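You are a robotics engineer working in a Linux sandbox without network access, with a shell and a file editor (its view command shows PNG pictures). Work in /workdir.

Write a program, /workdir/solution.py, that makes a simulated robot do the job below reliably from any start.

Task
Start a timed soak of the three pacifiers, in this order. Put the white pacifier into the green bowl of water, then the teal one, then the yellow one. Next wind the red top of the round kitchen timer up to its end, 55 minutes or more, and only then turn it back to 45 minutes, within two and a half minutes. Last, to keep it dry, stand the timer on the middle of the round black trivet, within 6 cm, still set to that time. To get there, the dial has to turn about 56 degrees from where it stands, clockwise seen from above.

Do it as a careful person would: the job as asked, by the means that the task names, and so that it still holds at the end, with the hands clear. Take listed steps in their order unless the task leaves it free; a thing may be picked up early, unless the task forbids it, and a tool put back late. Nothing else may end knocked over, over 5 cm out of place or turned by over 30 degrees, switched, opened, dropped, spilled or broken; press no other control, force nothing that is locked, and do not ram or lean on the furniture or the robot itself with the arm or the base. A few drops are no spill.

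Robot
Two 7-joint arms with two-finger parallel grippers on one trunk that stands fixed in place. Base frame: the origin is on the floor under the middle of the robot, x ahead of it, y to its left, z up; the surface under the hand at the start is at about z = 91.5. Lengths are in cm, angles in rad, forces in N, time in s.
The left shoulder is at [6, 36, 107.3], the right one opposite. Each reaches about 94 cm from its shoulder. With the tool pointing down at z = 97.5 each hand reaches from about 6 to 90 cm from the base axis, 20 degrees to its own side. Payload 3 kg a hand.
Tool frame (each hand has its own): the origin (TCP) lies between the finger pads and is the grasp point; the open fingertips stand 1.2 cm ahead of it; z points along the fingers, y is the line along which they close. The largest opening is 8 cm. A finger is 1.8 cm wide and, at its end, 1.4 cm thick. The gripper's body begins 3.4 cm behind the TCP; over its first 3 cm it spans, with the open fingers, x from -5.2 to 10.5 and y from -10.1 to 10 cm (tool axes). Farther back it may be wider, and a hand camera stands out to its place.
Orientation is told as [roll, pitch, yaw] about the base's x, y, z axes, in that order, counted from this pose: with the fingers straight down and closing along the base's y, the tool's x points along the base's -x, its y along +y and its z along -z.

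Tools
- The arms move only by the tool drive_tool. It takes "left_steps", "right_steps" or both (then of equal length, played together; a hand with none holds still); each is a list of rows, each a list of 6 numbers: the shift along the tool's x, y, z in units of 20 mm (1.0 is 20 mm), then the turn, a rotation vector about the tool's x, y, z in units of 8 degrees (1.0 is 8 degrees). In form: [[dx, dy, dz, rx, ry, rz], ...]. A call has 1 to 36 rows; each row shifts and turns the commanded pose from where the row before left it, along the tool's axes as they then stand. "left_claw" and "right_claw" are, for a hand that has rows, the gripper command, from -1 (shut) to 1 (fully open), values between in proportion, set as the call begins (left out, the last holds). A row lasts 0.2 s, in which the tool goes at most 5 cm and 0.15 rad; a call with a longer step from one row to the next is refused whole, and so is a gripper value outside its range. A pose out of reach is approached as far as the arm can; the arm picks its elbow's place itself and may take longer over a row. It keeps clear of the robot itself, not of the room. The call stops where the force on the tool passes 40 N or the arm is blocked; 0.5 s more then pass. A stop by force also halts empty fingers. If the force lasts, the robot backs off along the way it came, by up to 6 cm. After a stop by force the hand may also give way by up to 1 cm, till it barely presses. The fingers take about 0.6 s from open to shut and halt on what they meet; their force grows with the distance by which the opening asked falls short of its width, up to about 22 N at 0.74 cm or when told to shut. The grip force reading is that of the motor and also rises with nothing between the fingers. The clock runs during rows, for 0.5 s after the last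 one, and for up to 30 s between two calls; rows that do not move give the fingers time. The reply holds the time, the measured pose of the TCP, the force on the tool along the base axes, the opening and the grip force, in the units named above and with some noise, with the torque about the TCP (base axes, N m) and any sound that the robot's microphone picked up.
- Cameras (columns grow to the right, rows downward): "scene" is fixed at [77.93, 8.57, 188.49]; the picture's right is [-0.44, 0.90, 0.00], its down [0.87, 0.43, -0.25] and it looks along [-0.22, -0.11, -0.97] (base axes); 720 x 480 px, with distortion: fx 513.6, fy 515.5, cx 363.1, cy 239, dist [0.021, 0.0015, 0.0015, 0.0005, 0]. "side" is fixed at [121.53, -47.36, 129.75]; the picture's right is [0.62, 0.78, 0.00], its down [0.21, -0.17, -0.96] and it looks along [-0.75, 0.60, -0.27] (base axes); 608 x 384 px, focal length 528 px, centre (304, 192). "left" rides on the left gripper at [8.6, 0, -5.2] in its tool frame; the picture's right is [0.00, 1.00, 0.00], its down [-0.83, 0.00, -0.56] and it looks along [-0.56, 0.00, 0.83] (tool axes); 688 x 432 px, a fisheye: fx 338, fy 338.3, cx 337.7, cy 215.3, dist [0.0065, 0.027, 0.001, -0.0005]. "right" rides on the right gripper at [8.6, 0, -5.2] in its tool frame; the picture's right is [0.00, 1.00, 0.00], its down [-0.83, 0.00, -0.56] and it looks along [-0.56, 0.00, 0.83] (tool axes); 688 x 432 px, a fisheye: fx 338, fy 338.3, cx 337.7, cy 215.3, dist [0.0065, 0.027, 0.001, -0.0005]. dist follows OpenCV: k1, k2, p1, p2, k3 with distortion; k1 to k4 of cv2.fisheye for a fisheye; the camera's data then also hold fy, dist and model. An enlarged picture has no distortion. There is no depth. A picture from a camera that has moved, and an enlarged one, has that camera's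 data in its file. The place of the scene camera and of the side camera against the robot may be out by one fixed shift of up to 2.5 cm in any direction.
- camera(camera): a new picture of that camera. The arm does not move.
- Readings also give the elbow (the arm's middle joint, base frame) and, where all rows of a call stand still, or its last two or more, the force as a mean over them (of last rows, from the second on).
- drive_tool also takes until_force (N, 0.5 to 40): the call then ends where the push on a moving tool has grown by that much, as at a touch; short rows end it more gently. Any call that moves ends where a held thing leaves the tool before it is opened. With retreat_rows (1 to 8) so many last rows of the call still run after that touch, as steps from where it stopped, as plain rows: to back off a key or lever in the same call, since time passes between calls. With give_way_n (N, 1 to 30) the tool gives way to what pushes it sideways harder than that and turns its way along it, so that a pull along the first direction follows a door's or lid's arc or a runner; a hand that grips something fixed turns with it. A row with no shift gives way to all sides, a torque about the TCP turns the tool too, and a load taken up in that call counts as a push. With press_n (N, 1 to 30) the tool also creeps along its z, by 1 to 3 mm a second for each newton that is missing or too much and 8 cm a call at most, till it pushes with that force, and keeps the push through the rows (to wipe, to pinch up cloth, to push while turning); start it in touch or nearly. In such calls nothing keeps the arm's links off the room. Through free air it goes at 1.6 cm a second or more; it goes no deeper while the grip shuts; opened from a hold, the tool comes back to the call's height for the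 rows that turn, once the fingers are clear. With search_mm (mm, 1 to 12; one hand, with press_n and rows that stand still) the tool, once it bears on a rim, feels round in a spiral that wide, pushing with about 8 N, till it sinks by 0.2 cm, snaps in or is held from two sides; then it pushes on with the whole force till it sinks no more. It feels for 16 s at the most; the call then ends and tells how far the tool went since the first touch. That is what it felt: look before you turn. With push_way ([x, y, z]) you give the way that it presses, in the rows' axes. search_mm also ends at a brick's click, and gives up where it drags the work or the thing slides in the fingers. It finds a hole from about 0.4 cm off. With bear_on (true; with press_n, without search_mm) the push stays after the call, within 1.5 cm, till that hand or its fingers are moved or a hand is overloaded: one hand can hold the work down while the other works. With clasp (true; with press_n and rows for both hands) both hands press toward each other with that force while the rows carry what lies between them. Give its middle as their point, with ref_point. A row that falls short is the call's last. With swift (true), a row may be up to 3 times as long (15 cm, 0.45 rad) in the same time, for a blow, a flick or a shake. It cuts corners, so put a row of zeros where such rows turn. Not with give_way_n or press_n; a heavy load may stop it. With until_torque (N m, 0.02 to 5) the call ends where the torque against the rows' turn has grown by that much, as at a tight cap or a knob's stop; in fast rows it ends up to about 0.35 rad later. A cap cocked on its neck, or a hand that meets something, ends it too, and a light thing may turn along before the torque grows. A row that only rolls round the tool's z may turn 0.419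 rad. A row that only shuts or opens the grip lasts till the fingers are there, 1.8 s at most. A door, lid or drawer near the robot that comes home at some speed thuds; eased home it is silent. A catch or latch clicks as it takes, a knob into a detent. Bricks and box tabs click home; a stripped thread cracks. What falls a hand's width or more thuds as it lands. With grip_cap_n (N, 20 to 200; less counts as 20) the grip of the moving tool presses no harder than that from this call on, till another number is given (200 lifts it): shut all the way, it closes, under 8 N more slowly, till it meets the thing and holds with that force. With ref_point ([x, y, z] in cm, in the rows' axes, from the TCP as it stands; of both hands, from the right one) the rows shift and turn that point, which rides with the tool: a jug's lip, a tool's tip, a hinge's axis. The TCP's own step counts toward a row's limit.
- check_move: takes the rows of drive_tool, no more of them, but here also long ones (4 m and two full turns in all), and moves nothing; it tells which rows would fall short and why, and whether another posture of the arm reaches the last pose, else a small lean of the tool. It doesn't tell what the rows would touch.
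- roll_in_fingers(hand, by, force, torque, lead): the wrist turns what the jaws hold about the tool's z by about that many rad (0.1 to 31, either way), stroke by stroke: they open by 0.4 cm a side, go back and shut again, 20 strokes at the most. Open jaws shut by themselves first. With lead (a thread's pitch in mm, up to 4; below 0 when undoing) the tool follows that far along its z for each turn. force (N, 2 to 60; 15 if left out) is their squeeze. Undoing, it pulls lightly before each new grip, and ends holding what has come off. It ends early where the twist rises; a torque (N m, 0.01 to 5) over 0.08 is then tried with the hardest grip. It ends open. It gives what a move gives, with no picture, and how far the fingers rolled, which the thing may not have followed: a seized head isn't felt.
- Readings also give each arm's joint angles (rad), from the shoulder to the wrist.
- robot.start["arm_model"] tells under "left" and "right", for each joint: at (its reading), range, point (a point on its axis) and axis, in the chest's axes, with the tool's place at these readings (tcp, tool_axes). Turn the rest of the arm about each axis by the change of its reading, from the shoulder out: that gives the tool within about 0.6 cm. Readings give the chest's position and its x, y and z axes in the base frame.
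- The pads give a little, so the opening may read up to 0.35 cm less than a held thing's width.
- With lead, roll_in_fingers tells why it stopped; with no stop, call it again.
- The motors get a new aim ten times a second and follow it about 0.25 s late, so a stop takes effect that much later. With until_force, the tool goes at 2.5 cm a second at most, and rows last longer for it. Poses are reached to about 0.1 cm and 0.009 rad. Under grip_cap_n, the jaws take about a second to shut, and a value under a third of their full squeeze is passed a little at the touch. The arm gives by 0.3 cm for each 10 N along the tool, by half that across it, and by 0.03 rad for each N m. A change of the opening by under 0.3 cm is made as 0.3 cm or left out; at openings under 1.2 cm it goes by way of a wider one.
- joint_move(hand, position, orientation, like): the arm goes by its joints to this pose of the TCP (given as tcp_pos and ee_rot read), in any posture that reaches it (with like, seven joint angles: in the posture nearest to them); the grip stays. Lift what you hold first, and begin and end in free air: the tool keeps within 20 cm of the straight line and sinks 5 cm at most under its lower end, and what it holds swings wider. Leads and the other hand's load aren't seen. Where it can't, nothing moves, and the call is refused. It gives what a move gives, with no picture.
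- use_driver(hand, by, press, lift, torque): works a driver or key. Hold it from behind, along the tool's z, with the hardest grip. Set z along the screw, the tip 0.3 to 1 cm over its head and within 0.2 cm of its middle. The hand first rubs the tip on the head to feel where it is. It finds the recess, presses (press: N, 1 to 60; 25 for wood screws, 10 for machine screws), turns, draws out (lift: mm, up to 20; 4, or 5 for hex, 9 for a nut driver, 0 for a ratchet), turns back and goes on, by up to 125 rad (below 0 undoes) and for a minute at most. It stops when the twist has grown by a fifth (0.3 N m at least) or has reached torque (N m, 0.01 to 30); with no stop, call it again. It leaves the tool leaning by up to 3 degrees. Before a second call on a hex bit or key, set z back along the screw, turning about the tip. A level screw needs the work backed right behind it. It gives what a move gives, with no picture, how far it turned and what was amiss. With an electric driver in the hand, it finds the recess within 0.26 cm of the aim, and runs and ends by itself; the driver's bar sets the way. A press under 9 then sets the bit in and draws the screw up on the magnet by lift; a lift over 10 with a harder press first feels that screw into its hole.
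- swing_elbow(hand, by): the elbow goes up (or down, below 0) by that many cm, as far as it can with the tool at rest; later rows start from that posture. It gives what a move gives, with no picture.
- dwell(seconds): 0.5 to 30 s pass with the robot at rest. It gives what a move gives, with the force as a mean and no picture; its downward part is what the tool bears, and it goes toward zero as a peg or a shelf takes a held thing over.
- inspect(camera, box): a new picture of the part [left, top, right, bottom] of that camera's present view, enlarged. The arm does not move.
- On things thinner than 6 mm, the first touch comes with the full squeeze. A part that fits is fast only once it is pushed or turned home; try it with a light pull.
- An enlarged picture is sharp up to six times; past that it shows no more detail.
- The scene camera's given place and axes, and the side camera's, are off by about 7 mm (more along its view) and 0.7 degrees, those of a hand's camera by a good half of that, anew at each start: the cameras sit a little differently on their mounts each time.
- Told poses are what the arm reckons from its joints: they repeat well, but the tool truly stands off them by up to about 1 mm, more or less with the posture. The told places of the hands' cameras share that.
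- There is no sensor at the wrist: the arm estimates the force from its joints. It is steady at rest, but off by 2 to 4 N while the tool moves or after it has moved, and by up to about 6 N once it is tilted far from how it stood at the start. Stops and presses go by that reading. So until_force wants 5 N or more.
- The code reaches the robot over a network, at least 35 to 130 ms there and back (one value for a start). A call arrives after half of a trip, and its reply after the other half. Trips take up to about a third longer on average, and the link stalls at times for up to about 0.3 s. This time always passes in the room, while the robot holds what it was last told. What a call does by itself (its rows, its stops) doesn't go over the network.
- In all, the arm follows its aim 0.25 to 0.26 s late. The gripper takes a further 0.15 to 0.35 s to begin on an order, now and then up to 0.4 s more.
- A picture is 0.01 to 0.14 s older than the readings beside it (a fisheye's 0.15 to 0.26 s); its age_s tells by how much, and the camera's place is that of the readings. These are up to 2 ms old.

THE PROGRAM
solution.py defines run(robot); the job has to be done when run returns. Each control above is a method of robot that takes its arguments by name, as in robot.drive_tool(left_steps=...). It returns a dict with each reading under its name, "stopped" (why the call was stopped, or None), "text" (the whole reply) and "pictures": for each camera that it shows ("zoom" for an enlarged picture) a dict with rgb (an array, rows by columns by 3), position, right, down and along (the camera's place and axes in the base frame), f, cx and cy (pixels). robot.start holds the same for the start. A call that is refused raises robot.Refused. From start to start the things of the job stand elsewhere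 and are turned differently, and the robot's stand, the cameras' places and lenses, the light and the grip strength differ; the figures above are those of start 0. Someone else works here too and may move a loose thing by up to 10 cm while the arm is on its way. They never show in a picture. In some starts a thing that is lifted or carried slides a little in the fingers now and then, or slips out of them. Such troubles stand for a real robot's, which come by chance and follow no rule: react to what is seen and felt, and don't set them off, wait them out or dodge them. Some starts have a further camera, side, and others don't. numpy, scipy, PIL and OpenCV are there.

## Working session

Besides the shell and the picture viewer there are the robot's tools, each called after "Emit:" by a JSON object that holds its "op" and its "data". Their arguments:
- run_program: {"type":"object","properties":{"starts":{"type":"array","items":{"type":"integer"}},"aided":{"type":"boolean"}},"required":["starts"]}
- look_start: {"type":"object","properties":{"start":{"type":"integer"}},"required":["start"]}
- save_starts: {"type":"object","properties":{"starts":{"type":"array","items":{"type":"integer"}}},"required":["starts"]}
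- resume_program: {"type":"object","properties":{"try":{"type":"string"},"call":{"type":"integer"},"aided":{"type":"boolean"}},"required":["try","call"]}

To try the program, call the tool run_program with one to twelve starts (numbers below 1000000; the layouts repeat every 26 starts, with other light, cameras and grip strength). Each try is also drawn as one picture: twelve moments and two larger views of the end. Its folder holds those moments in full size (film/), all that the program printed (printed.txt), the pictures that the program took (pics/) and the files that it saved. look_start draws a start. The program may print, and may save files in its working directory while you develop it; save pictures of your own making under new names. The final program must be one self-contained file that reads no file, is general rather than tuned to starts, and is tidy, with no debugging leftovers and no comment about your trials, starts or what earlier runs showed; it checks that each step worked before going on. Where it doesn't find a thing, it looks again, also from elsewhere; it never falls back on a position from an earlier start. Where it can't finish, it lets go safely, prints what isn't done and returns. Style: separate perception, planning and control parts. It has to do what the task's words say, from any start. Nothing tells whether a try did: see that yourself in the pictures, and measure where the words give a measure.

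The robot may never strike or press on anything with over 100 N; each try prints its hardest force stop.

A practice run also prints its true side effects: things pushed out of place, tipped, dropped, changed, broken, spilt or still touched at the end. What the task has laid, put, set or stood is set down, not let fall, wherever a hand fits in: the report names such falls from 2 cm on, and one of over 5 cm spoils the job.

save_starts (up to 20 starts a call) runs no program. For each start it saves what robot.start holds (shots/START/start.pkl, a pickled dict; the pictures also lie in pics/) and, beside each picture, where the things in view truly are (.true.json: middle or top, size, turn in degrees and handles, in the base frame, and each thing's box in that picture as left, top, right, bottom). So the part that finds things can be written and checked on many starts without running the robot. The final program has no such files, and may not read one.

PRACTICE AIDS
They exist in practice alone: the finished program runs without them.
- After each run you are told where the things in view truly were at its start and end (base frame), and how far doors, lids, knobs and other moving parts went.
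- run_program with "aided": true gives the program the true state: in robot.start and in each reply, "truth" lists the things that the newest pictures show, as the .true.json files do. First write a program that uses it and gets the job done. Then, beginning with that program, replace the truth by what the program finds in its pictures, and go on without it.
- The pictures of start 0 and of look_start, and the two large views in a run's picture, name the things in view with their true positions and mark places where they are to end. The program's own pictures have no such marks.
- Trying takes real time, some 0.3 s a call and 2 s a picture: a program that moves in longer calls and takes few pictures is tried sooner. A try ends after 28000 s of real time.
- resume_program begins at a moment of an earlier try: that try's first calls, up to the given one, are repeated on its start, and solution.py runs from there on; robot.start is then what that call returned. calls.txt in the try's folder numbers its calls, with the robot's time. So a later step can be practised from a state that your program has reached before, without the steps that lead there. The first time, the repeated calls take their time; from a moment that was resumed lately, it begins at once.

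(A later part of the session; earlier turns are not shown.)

```bash
cd /workdir && cat src/p3_ctrl.py
```

```text
# ---------------------------------------------------------------------------
# Control
# ---------------------------------------------------------------------------

CRUISE = COUNTER + 11  # a TCP height at which hand and load pass over the bowl and the timer
STILL = [0.0] * 6


class Unfinished(Exception):
    """A step that could not be done."""


class Arm:
    """One arm with its gripper and its camera."""

    def __init__(self, robot, hand):
        self.robot, self.hand = robot, hand
        self.pose = Pose(hand, None, 0.0, 0.0)
        self.mounts = []
        self._note(robot.start)
        self._calibrate(robot.start["pictures"][hand])

    def _note(self, reply):
        self.axes = Rotation.from_euler("xyz", reply[self.hand + "_ee_rot"]).as_matrix() @ DOWN
        yaw, lean, _ = Rotation.from_matrix(self.axes @ DOWN).as_euler("ZYX")
        place = np.array(reply[self.hand + "_tcp_pos"], float)
        self.pose = Pose(self.hand, place, self.pose.yaw + wrap(yaw - self.pose.yaw), lean)
        self.opening = reply[self.hand + "_gripper_width"]
        self.time = reply["time"]

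    def _calibrate(self, picture):
        if self.opening > 3.5 and len(self.mounts) < 3:
            error = mount_error(View(picture), self.pose.place, self.axes, self.opening)
            if error is not None:
                self.mounts.append(error)

    def _view(self, picture):
        return View(picture, self.axes @ np.median(self.mounts or [np.zeros(3)], axis=0))

    def look(self):
        picture = self.robot.camera(camera=self.hand)["pictures"][self.hand]
        self._calibrate(picture)
        return self._view(picture)

    def zoom(self, view, centre, radius):
        """An enlarged picture of a ball in the present view."""
        size = np.array(view.rgb.shape[1::-1])
        half = view.focal[0] * radius / np.linalg.norm(centre - view.origin) * size / size[1]
        middle = np.clip(view.project(centre), half, size - half)
        box = [int(value) for value in np.clip(np.r_[middle - half, middle + half], 0, np.r_[size, size])]
        return self._view(self.robot.inspect(camera=self.hand, box=box)["pictures"]["zoom"])

    def _drive(self, rows, opening=None, **options):
        if opening is not None:
            options[self.hand + "_claw"] = opening / 4 - 1
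        reply = self.robot.drive_tool(**{self.hand + "_steps": rows}, **options)
        self._note(reply)
        return not reply["stopped"]

    def _rows(self, goal, pace):
        start, axes = self.pose, self.axes
        shift, turn, tilt = goal.place - start.place, goal.yaw - start.yaw, goal.lean - start.lean
        count = int(max(np.linalg.norm(shift) / pace, np.hypot(turn, tilt) / 0.13)) + 1
        rows = []
        for share in np.arange(1, count + 1) / count:
            after = Pose(self.hand, None, start.yaw + share * turn, start.lean + share * tilt).axes
            spin = np.degrees(Rotation.from_matrix(axes.T @ after).as_rotvec())
            rows.append([*(axes.T @ shift / count / 2).tolist(), *(spin / 8).tolist()])
            axes = after
        return rows

    def is_at(self, goal, slack=0.15):
        turn = np.hypot(goal.yaw - self.pose.yaw, goal.lean - self.pose.lean)
        return np.linalg.norm(goal.place - self.pose.place) < slack and turn < slack / 5

    def move(self, goal, pace=4.0, opening=None, touch=None):
        """Go straight to a pose at pace cm a row, ending at a push of touch N; tells if it got there."""
        options = {"until_force": touch} if touch else {}
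        for _ in range(2):
            rows = self._rows(goal, pace) + [STILL]
            for first in range(0, len(rows), 20):
                if not self._drive(rows[first:first + 20], opening, **options):
                    return False
                opening = None
            if self.is_at(goal, 0.25):
                return True
        return self.is_at(goal, 0.6)

    def travel(self, goal, pace=4.0, opening=None, over=CRUISE):
        """Go to a pose by way of a safe height: up, across, down."""
        if apart(goal.place, self.pose.place) < 1.5 and abs(goal.yaw - self.pose.yaw) < 0.3:
            return self.move(goal, pace, opening)
        top = max(over, goal.place[2], self.pose.place[2])
        if self.pose.place[2] < top - 1:
            self.move(self.pose.at_z(top).within_reach(), pace)
        if goal.place[2] < top - 1:
            if not self.move(goal.at_z(top).within_reach(), pace, opening):
                return False
        return self.move(goal, pace, opening)

    def rise(self, z, pace=2.0):
        """Go up to a height, unless the tool is there already."""
        return self.pose.place[2] > z - 0.3 or self.move(self.pose.at_z(z), pace)

    def grip(self, opening):
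        self._drive([STILL], opening)
        return self.opening

    def press_and_roll(self, turn, force):
        """Bear down along the tool and roll it clockwise, seen from above."""
        count = int(abs(np.degrees(turn)) / 10) + 1
        roll = [0.0] * 5 + [float(np.degrees(turn) / count / 8)]
        self._drive([STILL] * 6 + [roll] * count + [STILL], press_n=force)


class Room:
    """Both arms and where the things were last seen."""

    def __init__(self, robot):
        self.robot = robot
        self.arms = {hand: Arm(robot, hand) for hand in SHOULDERS}
        self.places = {}
        self.load = None  # the arm that holds something, and the pose in which it took it
        self.vacated = []  # places on the counter from which something was taken
        self.doubts = []  # (name, place) of finds that a close look did not bear out

    def others(self, *names):
        return {name: place for name, place in self.places.items() if name not in names}

    def park(self, arm):
        goal = parking_pose(arm.hand)
        goal = goal._replace(yaw=float(np.clip(arm.pose.yaw, -1.5, 1.5)))
        if apart(goal.place, arm.pose.place) > 3:
            arm.rise(COUNTER + 20, 4.0)
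            arm.move(goal)

    def use(self, hand):
        """The arm of one hand, with the other one out of its way."""
        for arm in self.arms.values():
            if arm.hand != hand:
                self.park(arm)
        return self.arms[hand]

    def overview(self):
        for arm in self.arms.values():
            self.park(arm)
        return View(self.robot.camera(camera="scene")["pictures"]["scene"])

    def spot(self, view, name, near=(72, 0), half=50):
        """Look for a thing in a view and keep its place; tells if it was there."""
        rated = [(score - 0.15 * sum(other == name and apart(place, at) < 3 for other, at in self.doubts), place)
                 for place, score in find(view, name, near, half) if in_workspace(place)]
        score, place = max(rated, key=lambda pair: pair[0], default=(0, None))
        if score < (0.42 if name in COLOURS else 0.25):
            return False
        self.places[name] = place
        return True

    def search(self, name, arm=None):
        """Find a thing anew: round its last place, from the scene camera, then over the whole counter."""
        last = self.places.pop(name, None)
        if last is not None:
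            arm = arm or self.use(nearest_hand(last))
            arm.travel(survey_pose(arm.hand, last))
            if self.spot(arm.look(), name, last, 20):
                return
        if self.spot(self.overview(), name):
            return
        for place in np.array([(60, -10, 0), (80, -10, 0), (70, -35, 0), (60, 12, 0), (80, 12, 0), (70, 35, 0)]):
            arm = self.use(nearest_hand(place))
            arm.travel(survey_pose(arm.hand, place))
            if self.spot(arm.look(), name, place, 25):
                return
        raise Unfinished(f"the {name}{' pacifier' if name in COLOURS else ''} was not found")

    def refresh(self, view, name, half=12):
        """Follow a thing near its last place; tells if it was there."""
        return name in self.places and self.spot(view, name, self.places[name], half)


class Soak:
    """Puts pacifiers into the bowl."""

    def __init__(self, room):
        self.room = room
        self.used = []  # spots in the bowl, from its middle

    def put_in(self, colour):
        room = self.room
        for attempt in range(8):
            for name in ("bowl", colour):
                if name not in room.places:
                    room.search(name)
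            if apart(room.places[colour], room.places["bowl"]) < BOWL_RADIUS - 1.5:
                if self._lies_in_bowl(colour):
                    return
                continue
            arm = room.use(self._hand_for(colour))
            if self._pick(arm, colour, attempt):
                if self._release_in_bowl(arm) and self._bowl_shows(arm, colour):
                    del room.places[colour]
                    return
                if self._lies_in_bowl(colour):
                    return
        raise Unfinished(f"the {colour} pacifier could not be put into the bowl")

    def _hand_for(self, colour):
        bulb, bowl = self.room.places[colour], self.room.places["bowl"]
        return min(SHOULDERS, key=lambda hand: max(apart(SHOULDERS[hand], bulb), apart(SHOULDERS[hand], bowl) - 2))

    def _aim(self, arm, colour, attempt):
        """Look from two heights in turn till the bulb's place is settled; gives it with the pinching pose."""
        room = self.room
        bulb, teat, before = room.places[colour], None, None
        twist = (0.0, 0.0, 0.8, 1.6)[attempt % 4] * (1 if arm.hand == "left" else -1)
        wish = outward_yaw(arm.hand, bulb) + twist
        for lift in (9.0, 4.0) * 3:
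            pose, _ = plan_pinch(arm.hand, bulb, teat, room.others(colour), wish)
            pose = pose or survey_pose(arm.hand, bulb).at_z(bulb[2])
            arm.travel(pose.shifted(lift * UP).within_reach(), opening=PINCH_OPENING)
            view = arm.look()
            if before is None:
                room.refresh(view, "bowl")
                room.refresh(view, "timer")
            seen = sight_pacifier(view, colour, bulb, 5.0 if before is None else 3.5)
            if seen is None:
                if before is None:
                    room.doubts.append((colour, bulb))
                return None
            agreed = bulb_between(before, seen) if before else None
            found = view.through(seen.bulb, bulb[2]) if agreed is None else agreed
            settled = agreed is not None and lift < 5 and np.linalg.norm(found - bulb) < 0.8
            bulb, before = found, seen
            room.places[colour] = bulb
            if settled:
                return (bulb, pose.shifted(found - planned)) if pose.stretch < FULL_STRETCH else None
            teat, planned = teat_heading(seen, bulb), bulb
        return None

    def _pick(self, arm, colour, attempt):
        """Pinch a pacifier by its teat and lift it; else leave its place up to date."""
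        aim = self._aim(arm, colour, attempt)
        if aim is not None:
            bulb, pose = aim
            arm.move(pose.shifted(2.5 * UP))
            arm.move(pose, 1.0, touch=8)
            if arm.is_at(pose, 0.6) and sight_pacifier(arm.look(), colour, bulb, 0.8):
                arm.grip(2.1)
                if 0.4 < arm.grip(0) < 2.0:
                    self.room.vacated.append(bulb)
                    self.room.load = (arm, arm.pose)
                    arm.rise(CRUISE)
                    if self._holds(arm):
                        return True
                arm.grip(PINCH_OPENING)
        self.room.search(colour, arm)
        return False

    def _holds(self, arm):
        if arm.opening < 0.4:
            self.room.load = None
        return arm.opening >= 0.4

    def _release_in_bowl(self, arm):
        """Lower the held pacifier onto the bowl's floor and let go; tells if it was held until then."""
        room = self.room
        origin = room.load[1]
        lowest = max(origin.place[2] + 0.3, COUNTER + 2.7)
        force = 5
        for _ in range(8):
            bowl = room.places["bowl"]
            pose, _ = plan_release(arm.hand, bowl, self.used, origin.lean)
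            over = pose.at_z(CRUISE) if pose else survey_pose(arm.hand, bowl).at_z(CRUISE)
            arm.travel(over, 2.5)
            if not self._holds(arm):
                return False
            if not room.refresh(arm.look(), "bowl", 15):
                room.search("bowl", arm)
                continue
            if pose is None or apart(room.places["bowl"], bowl) > 1.0:
                continue
            pose = pose.shifted(room.places["bowl"] - bowl).at_z(lowest)
            bowl = room.places["bowl"]
            arm.move(pose.at_z(CRUISE - 0.8), 2.0)
            arm.move(pose, 0.5, touch=force)
            if not self._holds(arm):
                return False
            if room.refresh(arm.look(), "bowl", 15) and apart(room.places["bowl"], bowl) < 1.2:
                if arm.pose.place[2] < lowest + 2.2 or force > 8:
                    arm.grip(2.4)
                    room.load = None
                    self.used.append(pose.place - bowl)
                    arm.rise(CRUISE + 1.5)
                    return True
                force += 2
            arm.rise(CRUISE)
        raise Unfinished("the bowl could not be reached")

    def _bowl_shows(self, arm, colour):
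        view = arm.look()
        return self.room.refresh(view, "bowl", 15) and bowl_holds(view, self.room.places["bowl"], colour)

    def _lies_in_bowl(self, colour):
        """Look for a pacifier in the bowl; where it isn't there, find it on the counter."""
        room = self.room
        arm = room.use(nearest_hand(room.places["bowl"]))
        arm.travel(survey_pose(arm.hand, room.places["bowl"]), opening=8.0)
        if self._bowl_shows(arm, colour):
            room.places.pop(colour, None)
            return True
        room.search(colour, arm)
        return False


class Timer:
    """Reads, winds and carries the timer."""

    def __init__(self, room):
        self.room = room
        self.mark = None  # the way in which the base's red mark faces
        self.expected = (40.0, 52.0)  # about 56 degrees short of its end, and running down
        self.wound_at = None

    @property
    def foot(self):
        return self.room.places["timer"]

    def _locate(self, view, half=14):
        """Fit the timer near its last place, on the counter or on the trivet; tells if it stands there."""
        room, fits = self.room, []
        trivet = room.places["trivet"]
        for floor in (COUNTER, COUNTER + TRIVET_HEIGHT):
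            for place, _ in find_cap(view, self.foot, half, floor)[:1]:
                foot, share = fit_cap(view, place)
                if (apart(foot, trivet) < TRIVET_RADIUS) == (floor > COUNTER) and share > 0.45:
                    fits.append((share, foot))
        if fits:
            room.places["timer"] = max(fits, key=lambda fit: fit[0])[1]
        return bool(fits)

    def _facing(self):
        """The side from which to look first: the mark's, or else the one away from the trivet."""
        if self.mark is not None:
            return self.mark
        return float(np.arctan2(*(self.foot - self.room.places["trivet"])[1::-1]))

    def read(self, arm, height):
        """The minutes that the timer shows, seen from a height over its foot; goes round it if need be."""
        room, turn = self.room, 0.0
        for _ in range(12):
            foot, facing = self.foot, self._facing() + turn
            arm.travel(reading_pose(arm.hand, foot, facing, height), over=foot[2] + height)
            view = arm.look()
            if height > 12:
                room.refresh(view, "trivet")
            if not self._locate(view):
                room.doubts.append(("timer", foot))
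                room.search("timer", arm)
                height = 16
                continue
            if apart(self.foot, foot) > 4:
                continue
            dial = read_dial(arm.zoom(view, self.foot + 4 * UP, 3.6), self.foot, self.expected)
            if dial.minutes is not None:
                self.mark, self.expected = dial.mark, (dial.minutes - 3, dial.minutes + 2)
                return dial.minutes
            if dial.mark is not None and abs(wrap(dial.mark - facing)) > 0.3:
                self.mark, turn = dial.mark, 0.0
            else:
                turn += 1.2 if dial.mark is None else 0.4
        raise Unfinished("the timer could not be read")

    def _stroke(self, arm, minutes):
        """Turn the top by some minutes with the fingertips, bearing down so that the base holds still."""
        turn = float(np.clip(np.radians(6 * minutes), -1.5, 1.5))
        foot = self.foot
        pose = Pose(arm.hand, foot + 8 * UP, stroke_yaw(arm.hand, foot, turn, arm.pose.yaw), 0.0)
        if not arm.travel(pose, opening=5.2, over=pose.place[2]):
            return
        arm.move(pose.at_z(foot[2] + 6.5), 0.4, touch=6)
        touching = abs(arm.pose.place[2] - foot[2] - 7.1) < 0.45
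        if touching and self._locate(arm.look(), 4) and apart(self.foot, arm.pose.place) < 0.35:
            arm.press_and_roll(turn, 28)
            low, high = self.expected
            self.expected = (low + min(minutes, 0), high + max(minutes, 0))
        arm.move(arm.pose.at_z(foot[2] + 8.4), 1.0)

    def _winding_arm(self):
        """An arm that can wind the timer where it stands on the counter; it is brought there if need be."""
        room = self.room
        for _ in range(4):
            hand = winding_hand(self.foot, room.places["trivet"])
            if hand and self.foot[2] < COUNTER + 1:
                return room.use(hand)
            spot = free_spot(room.vacated, room.others("timer"), lambda at: winding_hand(at, at))
            if spot is None:
                break
            self._carry(lambda view: spot)
        raise Unfinished("the timer could not be brought within reach")

    def set(self):
        """Wind the top up to its end, then turn it back to 45 minutes."""
        room = self.room
        for name in ("timer", "trivet"):
            if name not in room.places:
                room.search(name)
        arm = room.use(winding_hand(self.foot, room.places["trivet"]) or nearest_hand(self.foot))
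        minutes = self.read(arm, 16)
        room.vacated.append(self.foot)
        for _ in range(14):
            if minutes > 56.7 and self.wound_at is None:
                self.wound_at = arm.time
            if self.wound_at is not None and arm.time - self.wound_at > 140:
                self.wound_at = None
            if self.wound_at is not None and 44.8 < minutes < 46.1:
                return
            arm = self._winding_arm()
            if apart(arm.pose.place, self.foot) < 15:
                self._stroke(arm, (58.1 if self.wound_at is None else 45.4) - minutes)
            minutes = self.read(arm, 8)
        raise Unfinished("the timer could not be set")

    def _holds(self, arm):
        if arm.opening < 5.0:
            self.room.load = None
        return arm.opening >= 5.0

    def _carry(self, target):
        """Take the timer by its top and set it down; target gives the place from a view, or None.

        Tells whether it was set down there, and leaves the timer's place up to date.
        """
        room = self.room
        things = room.others("timer", "trivet")
        foot, goal = self.foot, target(None)
        plan = plan_timer_carry(foot, goal, things, self._facing())
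        if plan is None:
            raise Unfinished("the timer is out of reach")
        take, put = plan
        arm = room.use(take.hand)
        done = self._take(arm, take) and self._set_down(arm, put, goal, target)
        arm.grip(8.0)
        arm.rise(COUNTER + 16)
        if not self._locate(arm.look()):
            room.search("timer", arm)
        return done

    def _take(self, arm, pose):
        planned = self.foot
        arm.travel(pose.shifted(3.5 * UP).within_reach(), opening=8.0)
        if not self._locate(arm.look()) or np.linalg.norm(self.foot - planned) > 2.5:
            return False
        pose = pose.shifted(self.foot - planned)
        arm.move(pose.shifted(3.0 * UP))
        arm.move(pose, 1.0, touch=8)
        if not (arm.is_at(pose, 0.5) and self._locate(arm.look(), 4) and apart(self.foot, pose.place) < 0.5):
            return False
        if not 5.6 < arm.grip(0) < 6.6:
            return False
        self.room.load = (arm, arm.pose)
        arm.rise(COUNTER + TRIVET_HEIGHT + DIAL_GRIP_HEIGHT + 1.8, 1.5)
        return self._holds(arm)

    def _set_down(self, arm, pose, goal, target):
        room = self.room
        taken, height, force = arm.pose, arm.pose.place[2], 5
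        for _ in range(6):
            arm.travel(pose.at_z(height), 2.0, over=height)
            room.places["timer"] = at_height(arm.pose.place, COUNTER)
            if not self._holds(arm):
                return False
            seen = target(arm.look())
            if seen is None:
                room.search("trivet", arm)
                seen = room.places["trivet"]
            pose, moved, goal = pose.shifted(seen - goal), apart(seen, goal), seen
            if moved > 1.0:
                continue
            arm.move(pose.shifted(-0.6 * UP), 0.4, touch=force)
            if not self._holds(arm):
                return False
            seen = target(arm.look())
            if seen is not None and apart(seen, goal) < 2.0:
                if arm.pose.place[2] < pose.place[2] + 0.7 or force > 8:
                    room.load = None
                    room.places["timer"] = at_height(arm.pose.place, goal[2])
                    if self.mark is not None:
                        self.mark += arm.pose.yaw - taken.yaw
                    return True
                force += 2
            arm.rise(height)
        raise Unfinished("the timer could not be set down")

    def stand_on_trivet(self):
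        """Carry the timer to the trivet's middle and see that it stands there, still set."""
        room = self.room

        def trivet(view):
            return room.places["trivet"] if view is None or room.refresh(view, "trivet", 13) else None

        for _ in range(6):
            done = self._carry(trivet)
            minutes = self.read(room.use(winding_hand(self.foot, self.foot) or nearest_hand(self.foot)), 16)
            if abs(minutes - 45) > 1.7:
                self.set()
            elif done and apart(self.foot, room.places["trivet"]) < 3:
                return
        raise Unfinished("the timer could not be stood on the trivet")


def let_go(room):
    """Set down whatever is held where it was taken, and draw both hands clear."""
    if room.load:
        arm, origin = room.load
        arm.travel(origin.shifted(4 * UP), 2.0)
        arm.move(origin.shifted(-0.3 * UP), 0.5, touch=6)
        arm.grip(min(arm.opening + 2, 8.0))
    for arm in room.arms.values():
        room.park(arm)


def run(robot):
    room = Room(robot)
    soak, timer = Soak(room), Timer(room)
    steps = [(f"put the {colour} pacifier into the bowl", lambda colour=colour: soak.put_in(colour))
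             for colour in COLOURS]
    steps += [("set the timer", timer.set), ("stand the timer on the trivet", timer.stand_on_trivet)]
    try:
        view = room.overview()
        for name in OUTLINES:
            room.spot(view, name)
        while steps:
            steps[0][1]()
            print("done:", steps.pop(0)[0])
    except (Unfinished, robot.Refused) as trouble:
        print(f"stopped: {trouble}; not done:", ", ".join(name for name, _ in steps))
    let_go(room)
```

```bash
cd /workdir && cat src/dev_tail.py && cat src/p0_head.py src/p1_percep.py
```

```text
# ---- development logging
import pickle, traceback, time as _time
_LOG = open("log.txt", "w"); _PICS = []; _STATE = {"t": 0.0, "last": None}
def log(*a): _LOG.write(" ".join(str(x) for x in a) + "\n"); _LOG.flush()
def _f(x):
    if isinstance(x, Pose): return f"<{x.hand[0]} {_f(x.place)} y{x.yaw:.2f} l{x.lean:.2f}>"
    if isinstance(x, Sighting): return f"S({_f(x.bulb)} {x.score:.2f} {x.sharpness:.2f})"
    if isinstance(x, np.ndarray): return "[" + " ".join(f"{v:.2f}" for v in x.ravel()[:6]) + "]"
    if isinstance(x, (float, np.floating)): return f"{x:.2f}"
    if isinstance(x, (list, tuple)): return "(" + ", ".join(_f(v) for v in x[:4]) + ")"
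    if isinstance(x, (View, dict, Room, Soak, Timer)) or callable(x): return ""
    if isinstance(x, Arm): return x.hand[0]
    return str(x)
def _trace(owner, name, before=False):
    fn = getattr(owner, name) if owner else globals()[name]
    def wrapped(*a, **k):
        args = " ".join(s for s in [_f(x) for x in a] + [f"{n}={_f(v)}" for n, v in k.items()] if s)
        if before: log(f"{_STATE['t']:.1f} >> {name} {args}")
        r = fn(*a, **k)
        extra = f" at {_f(a[0].pose)} w{a[0].opening}" if owner is Arm and name in ("move", "press_and_roll") and (not r or "touch" in k) else ""
        if not (name == "move" and not extra) and not (before and r is None): log(f"{_STATE['t']:.1f} {name} {args} -> {_f(r)}{extra}")
        return r
    setattr(owner, name, wrapped) if owner else globals().__setitem__(name, wrapped)
for _n in ("mount_error", "find", "sight_pacifier", "bulb_between", "bowl_holds", "fit_cap", "read_dial"): _trace(None, _n)
for _n in ("move", "grip", "press_and_roll"): _trace(Arm, _n)
for _o, _n in ((Room, "search"), (Soak, "put_in"), (Soak, "_pick"), (Soak, "_release_in_bowl"), (Soak, "_lies_in_bowl"), (Timer, "set"), (Timer, "read"), (Timer, "_stroke"), (Timer, "_carry")): _trace(_o, _n, True)
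class _Proxy:
    def __init__(s, r): s.r = r; s.Refused = r.Refused; s.start = r.start; s.n = 0; _STATE["last"] = r.start
    def __getattr__(s, name):
        def call(**k):
            hook = globals().get("_hook")
            rep = hook(s.r, name, k) if hook else getattr(s.r, name)(**k); s.n += 1
            if "left_tcp_pos" in rep: _STATE["t"] = rep["time"]; _STATE["last"] = {a: b for a, b in rep.items() if a not in ("pictures", "truth", "text")}
            if rep.get("stopped"): log("   STOP call", s.n, rep["stopped"][:70], rep["left_force"], rep["right_force"])
            for l in rep["text"].split("\n"):
                if "sound" in l or "heard" in l: log("   SOUND", l)
            for cam, p in rep.get("pictures", {}).items():
                q = dict(p); q["rgb"] = cv2.imencode(".png", np.ascontiguousarray(p["rgb"]))[1]
                _PICS.append(dict(cam=cam, pic=q, truth=rep.get("truth"), last={a: b for a, b in _STATE["last"].items() if a not in ("pictures", "truth", "text")}, call=s.n))
                d = [t["now"] for t in rep.get("truth") or [] if t["name"] == "dial"]
                log(f"   pic{len(_PICS) - 1} call{s.n} {cam}", f"dial {d[0] / 6:.2f}" if d and cam == "zoom" else "")
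            return rep
        return call
_run = run
def run(robot):
    try: _run(_Proxy(robot))
    except Exception: log(traceback.format_exc()); raise
    finally: log("END", _STATE["t"], "cpu", round(_time.process_time(), 1)); pickle.dump(_PICS, open("pics.pkl", "wb"))
"""Soak three pacifiers in the bowl, set the kitchen timer and stand it on the trivet.

Lengths are in cm, angles in rad unless named otherwise, places in the robot's base frame.
"""
from collections import namedtuple

import cv2
import numpy as np
from scipy.ndimage import map_coordinates
from scipy.spatial.transform import Rotation

# Shapes of the things; heights count from what they stand on.
COUNTER = 91.5
BULB_RADIUS, BULB_HEIGHT, SHIELD_HEIGHT = 0.8, 3.3, 1.3
BOWL_RADIUS, BOWL_HEIGHT = 7.5, 5.6
TRIVET_RADIUS, TRIVET_HEIGHT = 9.0, 1.8
TIMER_RADIUS, TIMER_HEIGHT = 3.1, 6.2
CAP_PROFILE = ((3.1, 5.0), (3.1, 5.3), (2.6, 5.95), (1.9, 6.2))  # (radius, height) of the red top
COLOURS = ("white", "teal", "yellow")

UP = np.array([0.0, 0.0, 1.0])


def at_height(place, z):
    return np.array([place[0], place[1], z], float)


def apart(a, b):
    """Distance between two places, seen from above."""
    return float(np.hypot(a[0] - b[0], a[1] - b[1]))


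def heading(angle):
    """Level unit vectors for one or more angles about z."""
    return np.stack([np.cos(angle), np.sin(angle), np.zeros_like(angle)], -1)


def wrap(angle):
    return (angle + np.pi) % (2 * np.pi) - np.pi


# ---------------------------------------------------------------------------
# Perception
# ---------------------------------------------------------------------------

class View:
    """A picture with the model of the camera that took it."""

    def __init__(self, picture, shift=0.0):
        self.rgb = np.asarray(picture["rgb"], np.float32) / 255
        self.origin = np.array(picture["position"], float) + shift
        self.axes = np.array([picture["right"], picture["down"], picture["along"]], float)
        self.focal = np.array([picture["f"], picture.get("fy", picture["f"])], float)
        self.centre = np.array([picture["cx"], picture["cy"]], float)
        self.fisheye = picture.get("model") == "fisheye"
        self.dist = np.append(picture.get("dist", ()), np.zeros(5))[:5]
        self.level = 1.2 * float(np.percentile(self.rgb.max(2), 25))

    def project(self, points):
        """Pixels (column, row) of points in the base frame."""
        x, y, z = np.moveaxis((points - self.origin) @ self.axes.T, -1, 0)
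        if self.fisheye:
            off = np.hypot(x, y) + 1e-9
            angle = np.arctan2(off, z)
            gain = angle * np.polyval(np.append(self.dist[3::-1], 1), angle ** 2) / off
            x, y = x * gain, y * gain
        else:
            k1, k2, p1, p2, k3 = self.dist
            x, y = x / np.maximum(z, 1e-3), y / np.maximum(z, 1e-3)
            r2 = np.minimum(x * x + y * y, 2.0)
            gain = 1 + r2 * (k1 + r2 * (k2 + r2 * k3))
            x, y = (x * gain + 2 * p1 * x * y + p2 * (r2 + 2 * x * x),
                    y * gain + 2 * p2 * x * y + p1 * (r2 + 2 * y * y))
        return np.stack([x, y], -1) * self.focal + self.centre

    def sample(self, points):
        """The picture's colours at a grid of points; black outside the picture."""
        return cv2.remap(self.rgb, self.project(points).astype(np.float32), None, cv2.INTER_LINEAR)

    def through(self, point, z):
        """Where the line of sight through a point meets the height z."""
        ray = point - self.origin
        return self.origin + ray * (z - self.origin[2]) / ray[2]


def grid(centre, half, step, normal=UP):
    """A square of points round a centre, in the plane across the normal."""
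    first = np.cross([0.0, 1.0, 0.0], normal)
    first /= np.linalg.norm(first)
    second = np.cross(normal, first) / np.linalg.norm(normal)
    ticks = np.arange(-round(half / step), round(half / step) + 1) * step
    return centre + ticks[:, None, None] * first + ticks[None, :, None] * second


def above(value, limit, softness):
    """A soft comparison, from 0 (well under the limit) to 1 (well over it)."""
    return np.clip((value - limit) / softness + 0.5, 0, 1)


def tint(rgb, name, level):
    """How well each pixel has a material's colour; level is the counter's brightness."""
    hue, sat, val = cv2.split(cv2.cvtColor(rgb, cv2.COLOR_RGB2HSV))

    def hues(middle, half, softness):
        return above(half, np.abs((hue - middle + 180) % 360 - 180), softness)

    rules = {
        "teat": lambda: (hues(40, 12, 4) * above(sat, 0.38, 0.12) * above(val, level, 0.12)
                         * (1 - above(hue, 40, 3) * above(sat, 0.72, 0.08))),
        "yellow": lambda: hues(52, 13, 4) * above(sat, 0.33, 0.1) * above(val, level, 0.12),
        "teal": lambda: hues(172, 26, 8) * above(sat, 0.25, 0.1) * above(val, 0.15, 0.1),
        "white": lambda: above(0.3, sat, 0.1) * above(val, 1.1 * level, 0.12),
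        "green": lambda: hues(110, 42, 12) * above(sat, 0.22, 0.12) * above(val, 0.12, 0.1),
        "cream": lambda: above(0.38, sat, 0.1) * above(val, level, 0.12) * hues(40, 45, 20).clip(sat < 0.15),
        "red": lambda: hues(0, 12, 4) * above(sat, 0.35, 0.15) * above(val, 0.2, 0.1),
        "iron": lambda: above(0.27, sat, 0.12) * above(0.55, val, 0.2) * above(val, 0.03, 0.03),
    }
    return rules[name]().astype(np.float32)


def ring_mean(layer, inner, outer, step):
    """Mean of a layer over a ring (or disc) round each of its cells."""
    ticks = np.arange(-np.ceil(outer / step), np.ceil(outer / step) + 1) * step
    radius = np.hypot(*np.meshgrid(ticks, ticks))
    kernel = above(outer, radius, step) * (above(radius, inner, step) if inner else 1)
    return cv2.filter2D(layer, -1, (kernel / kernel.sum()).astype(np.float32), borderType=cv2.BORDER_CONSTANT)


def ring_votes(step, *rings):
    """Round each cell, the share of directions in which every (layer, radius) holds."""
    rows, cols = rings[0][0].shape
    pad = int(max(radius for _, radius in rings) / step) + 2
    padded = [(np.pad(layer, pad), radius) for layer, radius in rings]
    ways = heading(np.linspace(0, 2 * np.pi, 60, endpoint=False))[:, :2]
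    votes = np.zeros((rows, cols), np.float32)
    for way in ways:
        vote = 1
        for layer, radius in padded:
            i, j = pad + np.round(way * radius / step).astype(int)
            vote = vote * layer[i:i + rows, j:j + cols]
        votes += vote
    return votes / len(ways)


def peaks(score, points, least, spacing, most=6):
    """The best separate places of a score map, as (point, score), best first."""
    score, found = score.copy(), []
    while len(found) < most and score.max() >= least:
        top = np.unravel_index(score.argmax(), score.shape)
        near = np.linalg.norm(points - points[top], axis=-1) < spacing
        weight = np.maximum(score[near] - 0.85 * score[top], 0)
        found.append((weight @ points[near] / weight.sum(), float(score[top])))
        score[near] = 0
    return found


def best_shift(rate, stages, weights):
    """Coarse-to-fine search for the shift that is rated best; stages are (span, count, edge width)."""
    best = np.zeros(3)
    for span, count, width in stages:
        ticks = [np.linspace(-span, span, count) * w if w else [0.0] for w in weights]
        shifts = best + np.stack(np.meshgrid(*ticks), -1).reshape(-1, 3)
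        rates = rate(shifts, width)
        best = shifts[rates.argmax()]
    return best, float(rates.max())


def read_at(layer, pixels):
    return map_coordinates(layer, [pixels[..., 1], pixels[..., 0]], order=1, mode="nearest")


# Edges on a finger's camera side as (outward from the pad, along the tool): ends, normal,
# and whether the normal is known to point from the dark pad to the light finger.
FINGER_EDGES = (((0.85, 0.85), (0.85, -0.45), (1, 0), True),
                ((0.70, -0.68), (0.05, -1.24), (0.65, -0.76), True),
                ((0.95, 1.1), (1.25, 1.1), (0, 1), False),
                ((0.1, 1.1), (0.7, 1.1), (0, 1), False),
                ((1.36, 0.85), (1.36, -0.4), (1, 0), False))


def mount_error(view, tcp, tool, opening):
    """How far a hand camera sits from its told place (tool axes), from where it sees the fingers."""
    points, normals, signed = [], [], []
    for first, last, normal, known in FINGER_EDGES:
        for out, along in np.linspace(first, last, int(apart(first, last) / 0.15)):
            for side in (-1, 1):
                points.append(tcp + tool @ [0.9, side * (opening / 2 + out), along])
                normals.append(tool @ [0, side * normal[0], normal[1]])
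                signed.append(known)
    points, normals = np.array(points), np.array(normals)
    light = np.log(cv2.GaussianBlur(view.rgb.mean(2), (0, 0), 0.8) + 0.05)

    def rate(shifts, width):
        moved = points - (shifts @ view.axes)[:, None]
        step = (read_at(light, view.project(moved + width * normals))
                - read_at(light, view.project(moved - width * normals)))
        return np.where(signed, step, 0.5 * np.abs(step)).mean(1)

    shift, contrast = best_shift(rate, ((1.0, 21, 0.12), (0.15, 9, 0.07), (0.04, 7, 0.06)), (1, 1, 1.6))
    return tool.T @ (shift @ view.axes) if contrast > 0.25 else None


def find_bowl(view, near, half):
    """The middle of the bowl's rim: a green ring with the cream wall inside it."""
    step = 0.15
    points = grid(at_height(near, COUNTER + BOWL_HEIGHT), half + BOWL_RADIUS, step)
    rgb = view.sample(points)
    votes = ring_votes(step, (tint(rgb, "green", view.level), BOWL_RADIUS - 0.25),
                       (tint(rgb, "cream", view.level), BOWL_RADIUS - 0.9))
    return peaks(votes, points, 0.2, 3.0, 1)


def slatted(view, centre):
    """How strongly the disc round a centre is striped like the trivet's grate."""
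    step = 0.2
    points = grid(centre, 12.8, step)
    rgb = view.sample(points)
    inside = (np.linalg.norm(points - centre, axis=-1) < 7.5) & (rgb.max(2) > 0)
    frequency = np.hypot(*np.meshgrid(*[np.fft.fftfreq(len(points), step)] * 2))
    best = 0.0
    for layer in (np.log(rgb.mean(2) + 0.05), tint(rgb, "iron", view.level)):
        detail = (layer - cv2.GaussianBlur(layer, (0, 0), 1.0 / step)) * inside
        spectrum = np.abs(np.fft.fft2(detail))[(frequency > 1 / 2.6) & (frequency < 1 / 1.6)]
        best = max(best, spectrum.max() / np.sqrt((detail ** 2).sum() * inside.sum() + 1e-9))
    return best


def find_trivet(view, near, half):
    """The middle of the trivet's top: a dark grey ring with slats across it."""
    step = 0.2
    points = grid(at_height(near, COUNTER + TRIVET_HEIGHT), half + TRIVET_RADIUS + 2, step)
    iron = tint(view.sample(points), "iron", view.level)
    votes = ring_votes(step, (iron, TRIVET_RADIUS - 0.45), (1 - 0.7 * iron, TRIVET_RADIUS + 0.7))
    return [(point, score) for point, score in peaks(votes, points, 0.25, 9.0) if slatted(view, point) > 0.33]


def find_cap(view, near, half, floor=COUNTER):
    """Likely places of the timer's foot: a red disc of its size with no red round it."""
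    step = 0.2
    points = grid(at_height(near, floor + TIMER_HEIGHT - 0.6), half + 5, step)
    red = tint(view.sample(points), "red", view.level)
    score = ring_mean(red, 0, 2.8, step) - 1.5 * ring_mean(red, 4.0, 5.0, step)
    return [(at_height(p, floor), s) for p, s in peaks(score, points, 0.45, 4.0)]


def fit_cap(view, foot):
    """The timer's foot, refined on the outline of its red top, and the outline's share that fits."""
    ways = heading(np.linspace(0, 2 * np.pi, 90, endpoint=False))
    body = np.concatenate([foot + radius * ways + height * UP for radius, height in CAP_PROFILE])
    hull = cv2.convexHull(view.project(body).astype(np.float32), returnPoints=False)[:, 0]
    outline, middle = body[hull], foot + 5.5 * UP
    sight = (middle - view.origin) / np.linalg.norm(middle - view.origin)
    normals = outline - middle
    normals -= np.outer(normals @ sight, sight)
    normals /= np.linalg.norm(normals, axis=1, keepdims=True)
    red = cv2.GaussianBlur(tint(view.rgb, "red", view.level), (0, 0), 1.5)

    def rate(shifts, width):
        moved = outline + shifts[:, None]
        return (read_at(red, view.project(moved - width * normals))
                - read_at(red, view.project(moved + width * normals))).mean(1)

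    shift, _ = best_shift(rate, ((1.2, 17, 0.3), (0.2, 11, 0.12), (0.04, 5, 0.1)), (1, 1, 0))
    return foot + shift, float(rate(shift[None], 0.25)[0])


Sighting = namedtuple("Sighting", "view bulb stem score sharpness")


def find_pacifiers(view, colour, points, step):
    """Pacifiers of one colour on a grid of points, best first: a round orange bulb with its shield by it."""
    rgb = view.sample(points)
    shields = {name: tint(rgb, name, view.level) for name in COLOURS}
    teat = tint(rgb, "teat", view.level)
    if colour == "yellow":
        # Glare and tinted light shift both hues, but the teat stays redder than its shield.
        hue = cv2.cvtColor(rgb, cv2.COLOR_RGB2HSV)[..., 0]
        warm = np.maximum(teat, shields["yellow"])
        usual = ring_mean(hue * warm, 0, 3.0, step) / (ring_mean(warm, 0, 3.0, step) + 1e-3)
        teat = warm * above(np.maximum(usual - 2.5, 37), hue, 3)
    bulb = (ring_mean(teat, 0, 0.9 * BULB_RADIUS, step)
            - ring_mean(teat, 1.15 * BULB_RADIUS, 1.7 * BULB_RADIUS, step))
    area = {name: ring_mean(layer, 1.0, 3.2, step) * np.pi * (3.2 ** 2 - 1) for name, layer in shields.items()}
    body = np.maximum(teat, shields[colour])
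    if colour == "white":
        score = ((bulb - ring_mean(teat, 2.4, 3.4, step)) * above(area["white"], 1.5, 2.0)
                 * above(1.5, area["teal"], 1.0) * above(2.5, area["yellow"], 1.5))
    else:
        alone = ring_mean(body, 0, 2.0, step) - 2 * ring_mean(body, 3.8, 4.8, step)
        score = (0.6 * bulb + 0.4 * alone) * above(area[colour], 1.2, 1.6)
    found = []
    for point, value in peaks(score, points, 0.3, 3.0, 3):
        distance = np.linalg.norm(points - point, axis=-1)
        centre, sharpness = (peaks(bulb * (distance < 1.5), points, 0.05, 1.0, 1) or [(point, 0.0)])[0]
        distance = np.linalg.norm(points - centre, axis=-1)
        stem = teat * (distance > 1.15 * BULB_RADIUS) * (distance < 1.8) + 1e-9 * (distance < 1)
        found.append(Sighting(view, centre, np.tensordot(stem, points, 2) / stem.sum(), value, sharpness))
    return found


def sight_pacifier(view, colour, near, within):
    """A close look for the pacifier whose bulb is expected near a place."""
    step = 0.07
    points = grid(near, within + 4, step, view.origin - near)
    for seen in find_pacifiers(view, colour, points, step):
        if np.linalg.norm(seen.bulb - near) < within and seen.sharpness > 0.35:
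            return seen
    return None


def bulb_between(first, second):
    """The bulb's place from two sightings, or None where they don't agree."""
    heights = COUNTER + np.arange(BULB_RADIUS, BULB_HEIGHT + TRIVET_HEIGHT + 0.5, 0.05)
    gaps = [apart(first.view.through(first.bulb, z), second.view.through(second.bulb, z)) for z in heights]
    z = heights[np.argmin(gaps)]
    if abs(z - COUNTER - BULB_HEIGHT) < 0.9:
        z = COUNTER + BULB_HEIGHT
    return second.view.through(second.bulb, z) if min(gaps) < 0.7 else None


def teat_heading(seen, bulb):
    """The way from shield to bulb of a pacifier that lies on its side; None for one that stands."""
    if abs(bulb[2] - COUNTER - BULB_HEIGHT) < 0.01:
        return None
    way = bulb - seen.view.through(seen.stem, bulb[2] + 0.2)
    return float(np.arctan2(way[1], way[0]))


def bowl_holds(view, bowl, colour):
    """Whether a pacifier of that colour shows in the bowl; the white one is told by its teat."""
    step = 0.1
    points = grid(bowl, BOWL_RADIUS, step)
    rgb = view.sample(points)
    layer = tint(rgb, "teat" if colour == "white" else colour, view.level)
    if colour != "teal":
        hue, sat, _ = cv2.split(cv2.cvtColor(rgb, cv2.COLOR_RGB2HSV))
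        layer *= (sat > 0.42) & ((hue > 40) | (colour == "white"))
    return layer[np.linalg.norm(points - bowl, axis=-1) < BOWL_RADIUS - 0.9].sum() * step ** 2 > 0.5


def find(view, name, near, half):
    """Likely places of a thing within half of a place, as (place, score), best first."""
    if name in COLOURS:
        step = 0.15
        points = grid(at_height(near, COUNTER + BULB_HEIGHT), half + 4, step)
        return [(seen.bulb, seen.score) for seen in find_pacifiers(view, name, points, step)]
    return {"bowl": find_bowl, "timer": find_cap, "trivet": find_trivet}[name](view, near, half)


SCALE_STEP, SCALE_RISE, SCALE_TOP = 0.5, 0.025, 5.0  # degrees a column, cm a row, the band's upper edge


def scale_pattern():
    """The ink on the dial's band, unrolled counter-clockwise from zero, from its upper edge down."""
    fine = 4
    sheet = np.zeros((round(1.5 / SCALE_RISE) * fine, round(360 / SCALE_STEP) * fine), np.float32)
    degree, cm = fine / SCALE_STEP, fine / SCALE_RISE
    for minute in range(60):
        length, half = (0.66, 1.0) if minute % 5 == 0 else (0.5, 0.5)
        columns = np.arange(round((6 * minute - half) * degree), round((6 * minute + half) * degree))
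        sheet[round((1.38 - length) * cm):round(1.38 * cm), columns] = 0.7
        if minute % 10 == 0:
            text = str(minute)
            for index, digit in enumerate(text):
                glyph = cv2.putText(np.zeros((120, 100), np.uint8), digit, (5, 105), cv2.FONT_HERSHEY_SIMPLEX, 4, 255, 15)
                x, y, w, h = cv2.boundingRect(glyph)
                size = (round(7.0 * degree * w / 70), round(0.54 * cm))
                left = round((6 * minute + 7.4 * (index + 0.5 - len(text) / 2)) * degree - size[0] / 2)
                top = round(0.08 * cm)
                sheet[top:top + size[1], np.arange(left, left + size[0])] = cv2.resize(glyph[y:y + h, x:x + w], size) / 255
    sheet = cv2.resize(sheet, None, fx=1 / fine, fy=1 / fine, interpolation=cv2.INTER_AREA)
    return cv2.GaussianBlur(sheet, (0, 0), 0.9)


Dial = namedtuple("Dial", "minutes mark")


def read_dial(view, foot, expected):
    """The minutes at the base's red mark and the way the mark faces; either is None where it isn't seen.

    The ticks give the angle and the numbers the tens; the expected range only decides a close call.
    """
    facing = np.arctan2(*(view.origin - foot)[1::-1])
    angles = facing + np.radians(np.arange(-50, 50, SCALE_STEP))

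    def unroll(heights):
        return view.sample(foot + TIMER_RADIUS * heading(angles) + heights[..., None] * UP)

    heights = SCALE_TOP + np.arange(0.6, -0.6, -SCALE_RISE)
    green = cv2.GaussianBlur(np.log(unroll(heights[:, None])[..., 1] + 0.05), (0, 0), 2)
    edge = heights[np.gradient(green, axis=0).argmax(0)]
    middle = np.abs(angles - facing) < np.radians(42)
    top = np.polyval(np.polyfit(angles[middle] - facing, edge[middle], 2), angles - facing)

    red, green = unroll(top - np.arange(1.8, 2.5, SCALE_RISE)[:, None]).mean(0).T[:2]
    redness = np.convolve((red - green) / (red + green + 0.03), np.ones(5) / 5, "same")
    peak = redness.argmax()
    flanks = redness[np.clip([peak - 12, peak + 12], 0, len(angles) - 1)]
    if redness[peak] - flanks.max() < 0.15:
        return Dial(None, None)
    weight = np.maximum(redness - (redness[peak] + flanks.max()) / 2, 0) * (np.abs(np.arange(len(angles)) - peak) < 8)
    mark = float(weight @ angles / weight.sum())

    grey = unroll(top - np.arange(0.08, 1.3, SCALE_RISE)[:, None]).mean(2)[:, middle]
    paper = cv2.GaussianBlur(cv2.dilate(grey, np.ones((15, 21))), (0, 0), 5)
    ink = np.clip(1 - grey / (paper + 1e-3), 0, 0.7)
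    pattern = scale_pattern()
    pattern = np.hstack([pattern, pattern])
    whole = cv2.matchTemplate(pattern, ink, cv2.TM_CCOEFF_NORMED).max(0)
    digits = cv2.matchTemplate(pattern[:31], ink[:24], cv2.TM_CCOEFF_NORMED).max(0)
    ten = round(60 / SCALE_STEP)
    starts = whole.argmax() % ten + ten * np.arange(6)
    minutes = (starts * SCALE_STEP + np.degrees(mark - angles[middle][0])) % 360 / 6
    likeness = np.array([digits[max(start - 2, 0):start + 3].max() for start in starts])
    likeness += 0.05 * ((minutes >= expected[0]) & (minutes <= expected[1]))
    second, best = np.argsort(likeness)[-2:]
    if whole.max() < 0.5 or likeness[best] - likeness[second] < 0.02:
        return Dial(None, mark)
    return Dial(float(minutes[best]), mark)
```

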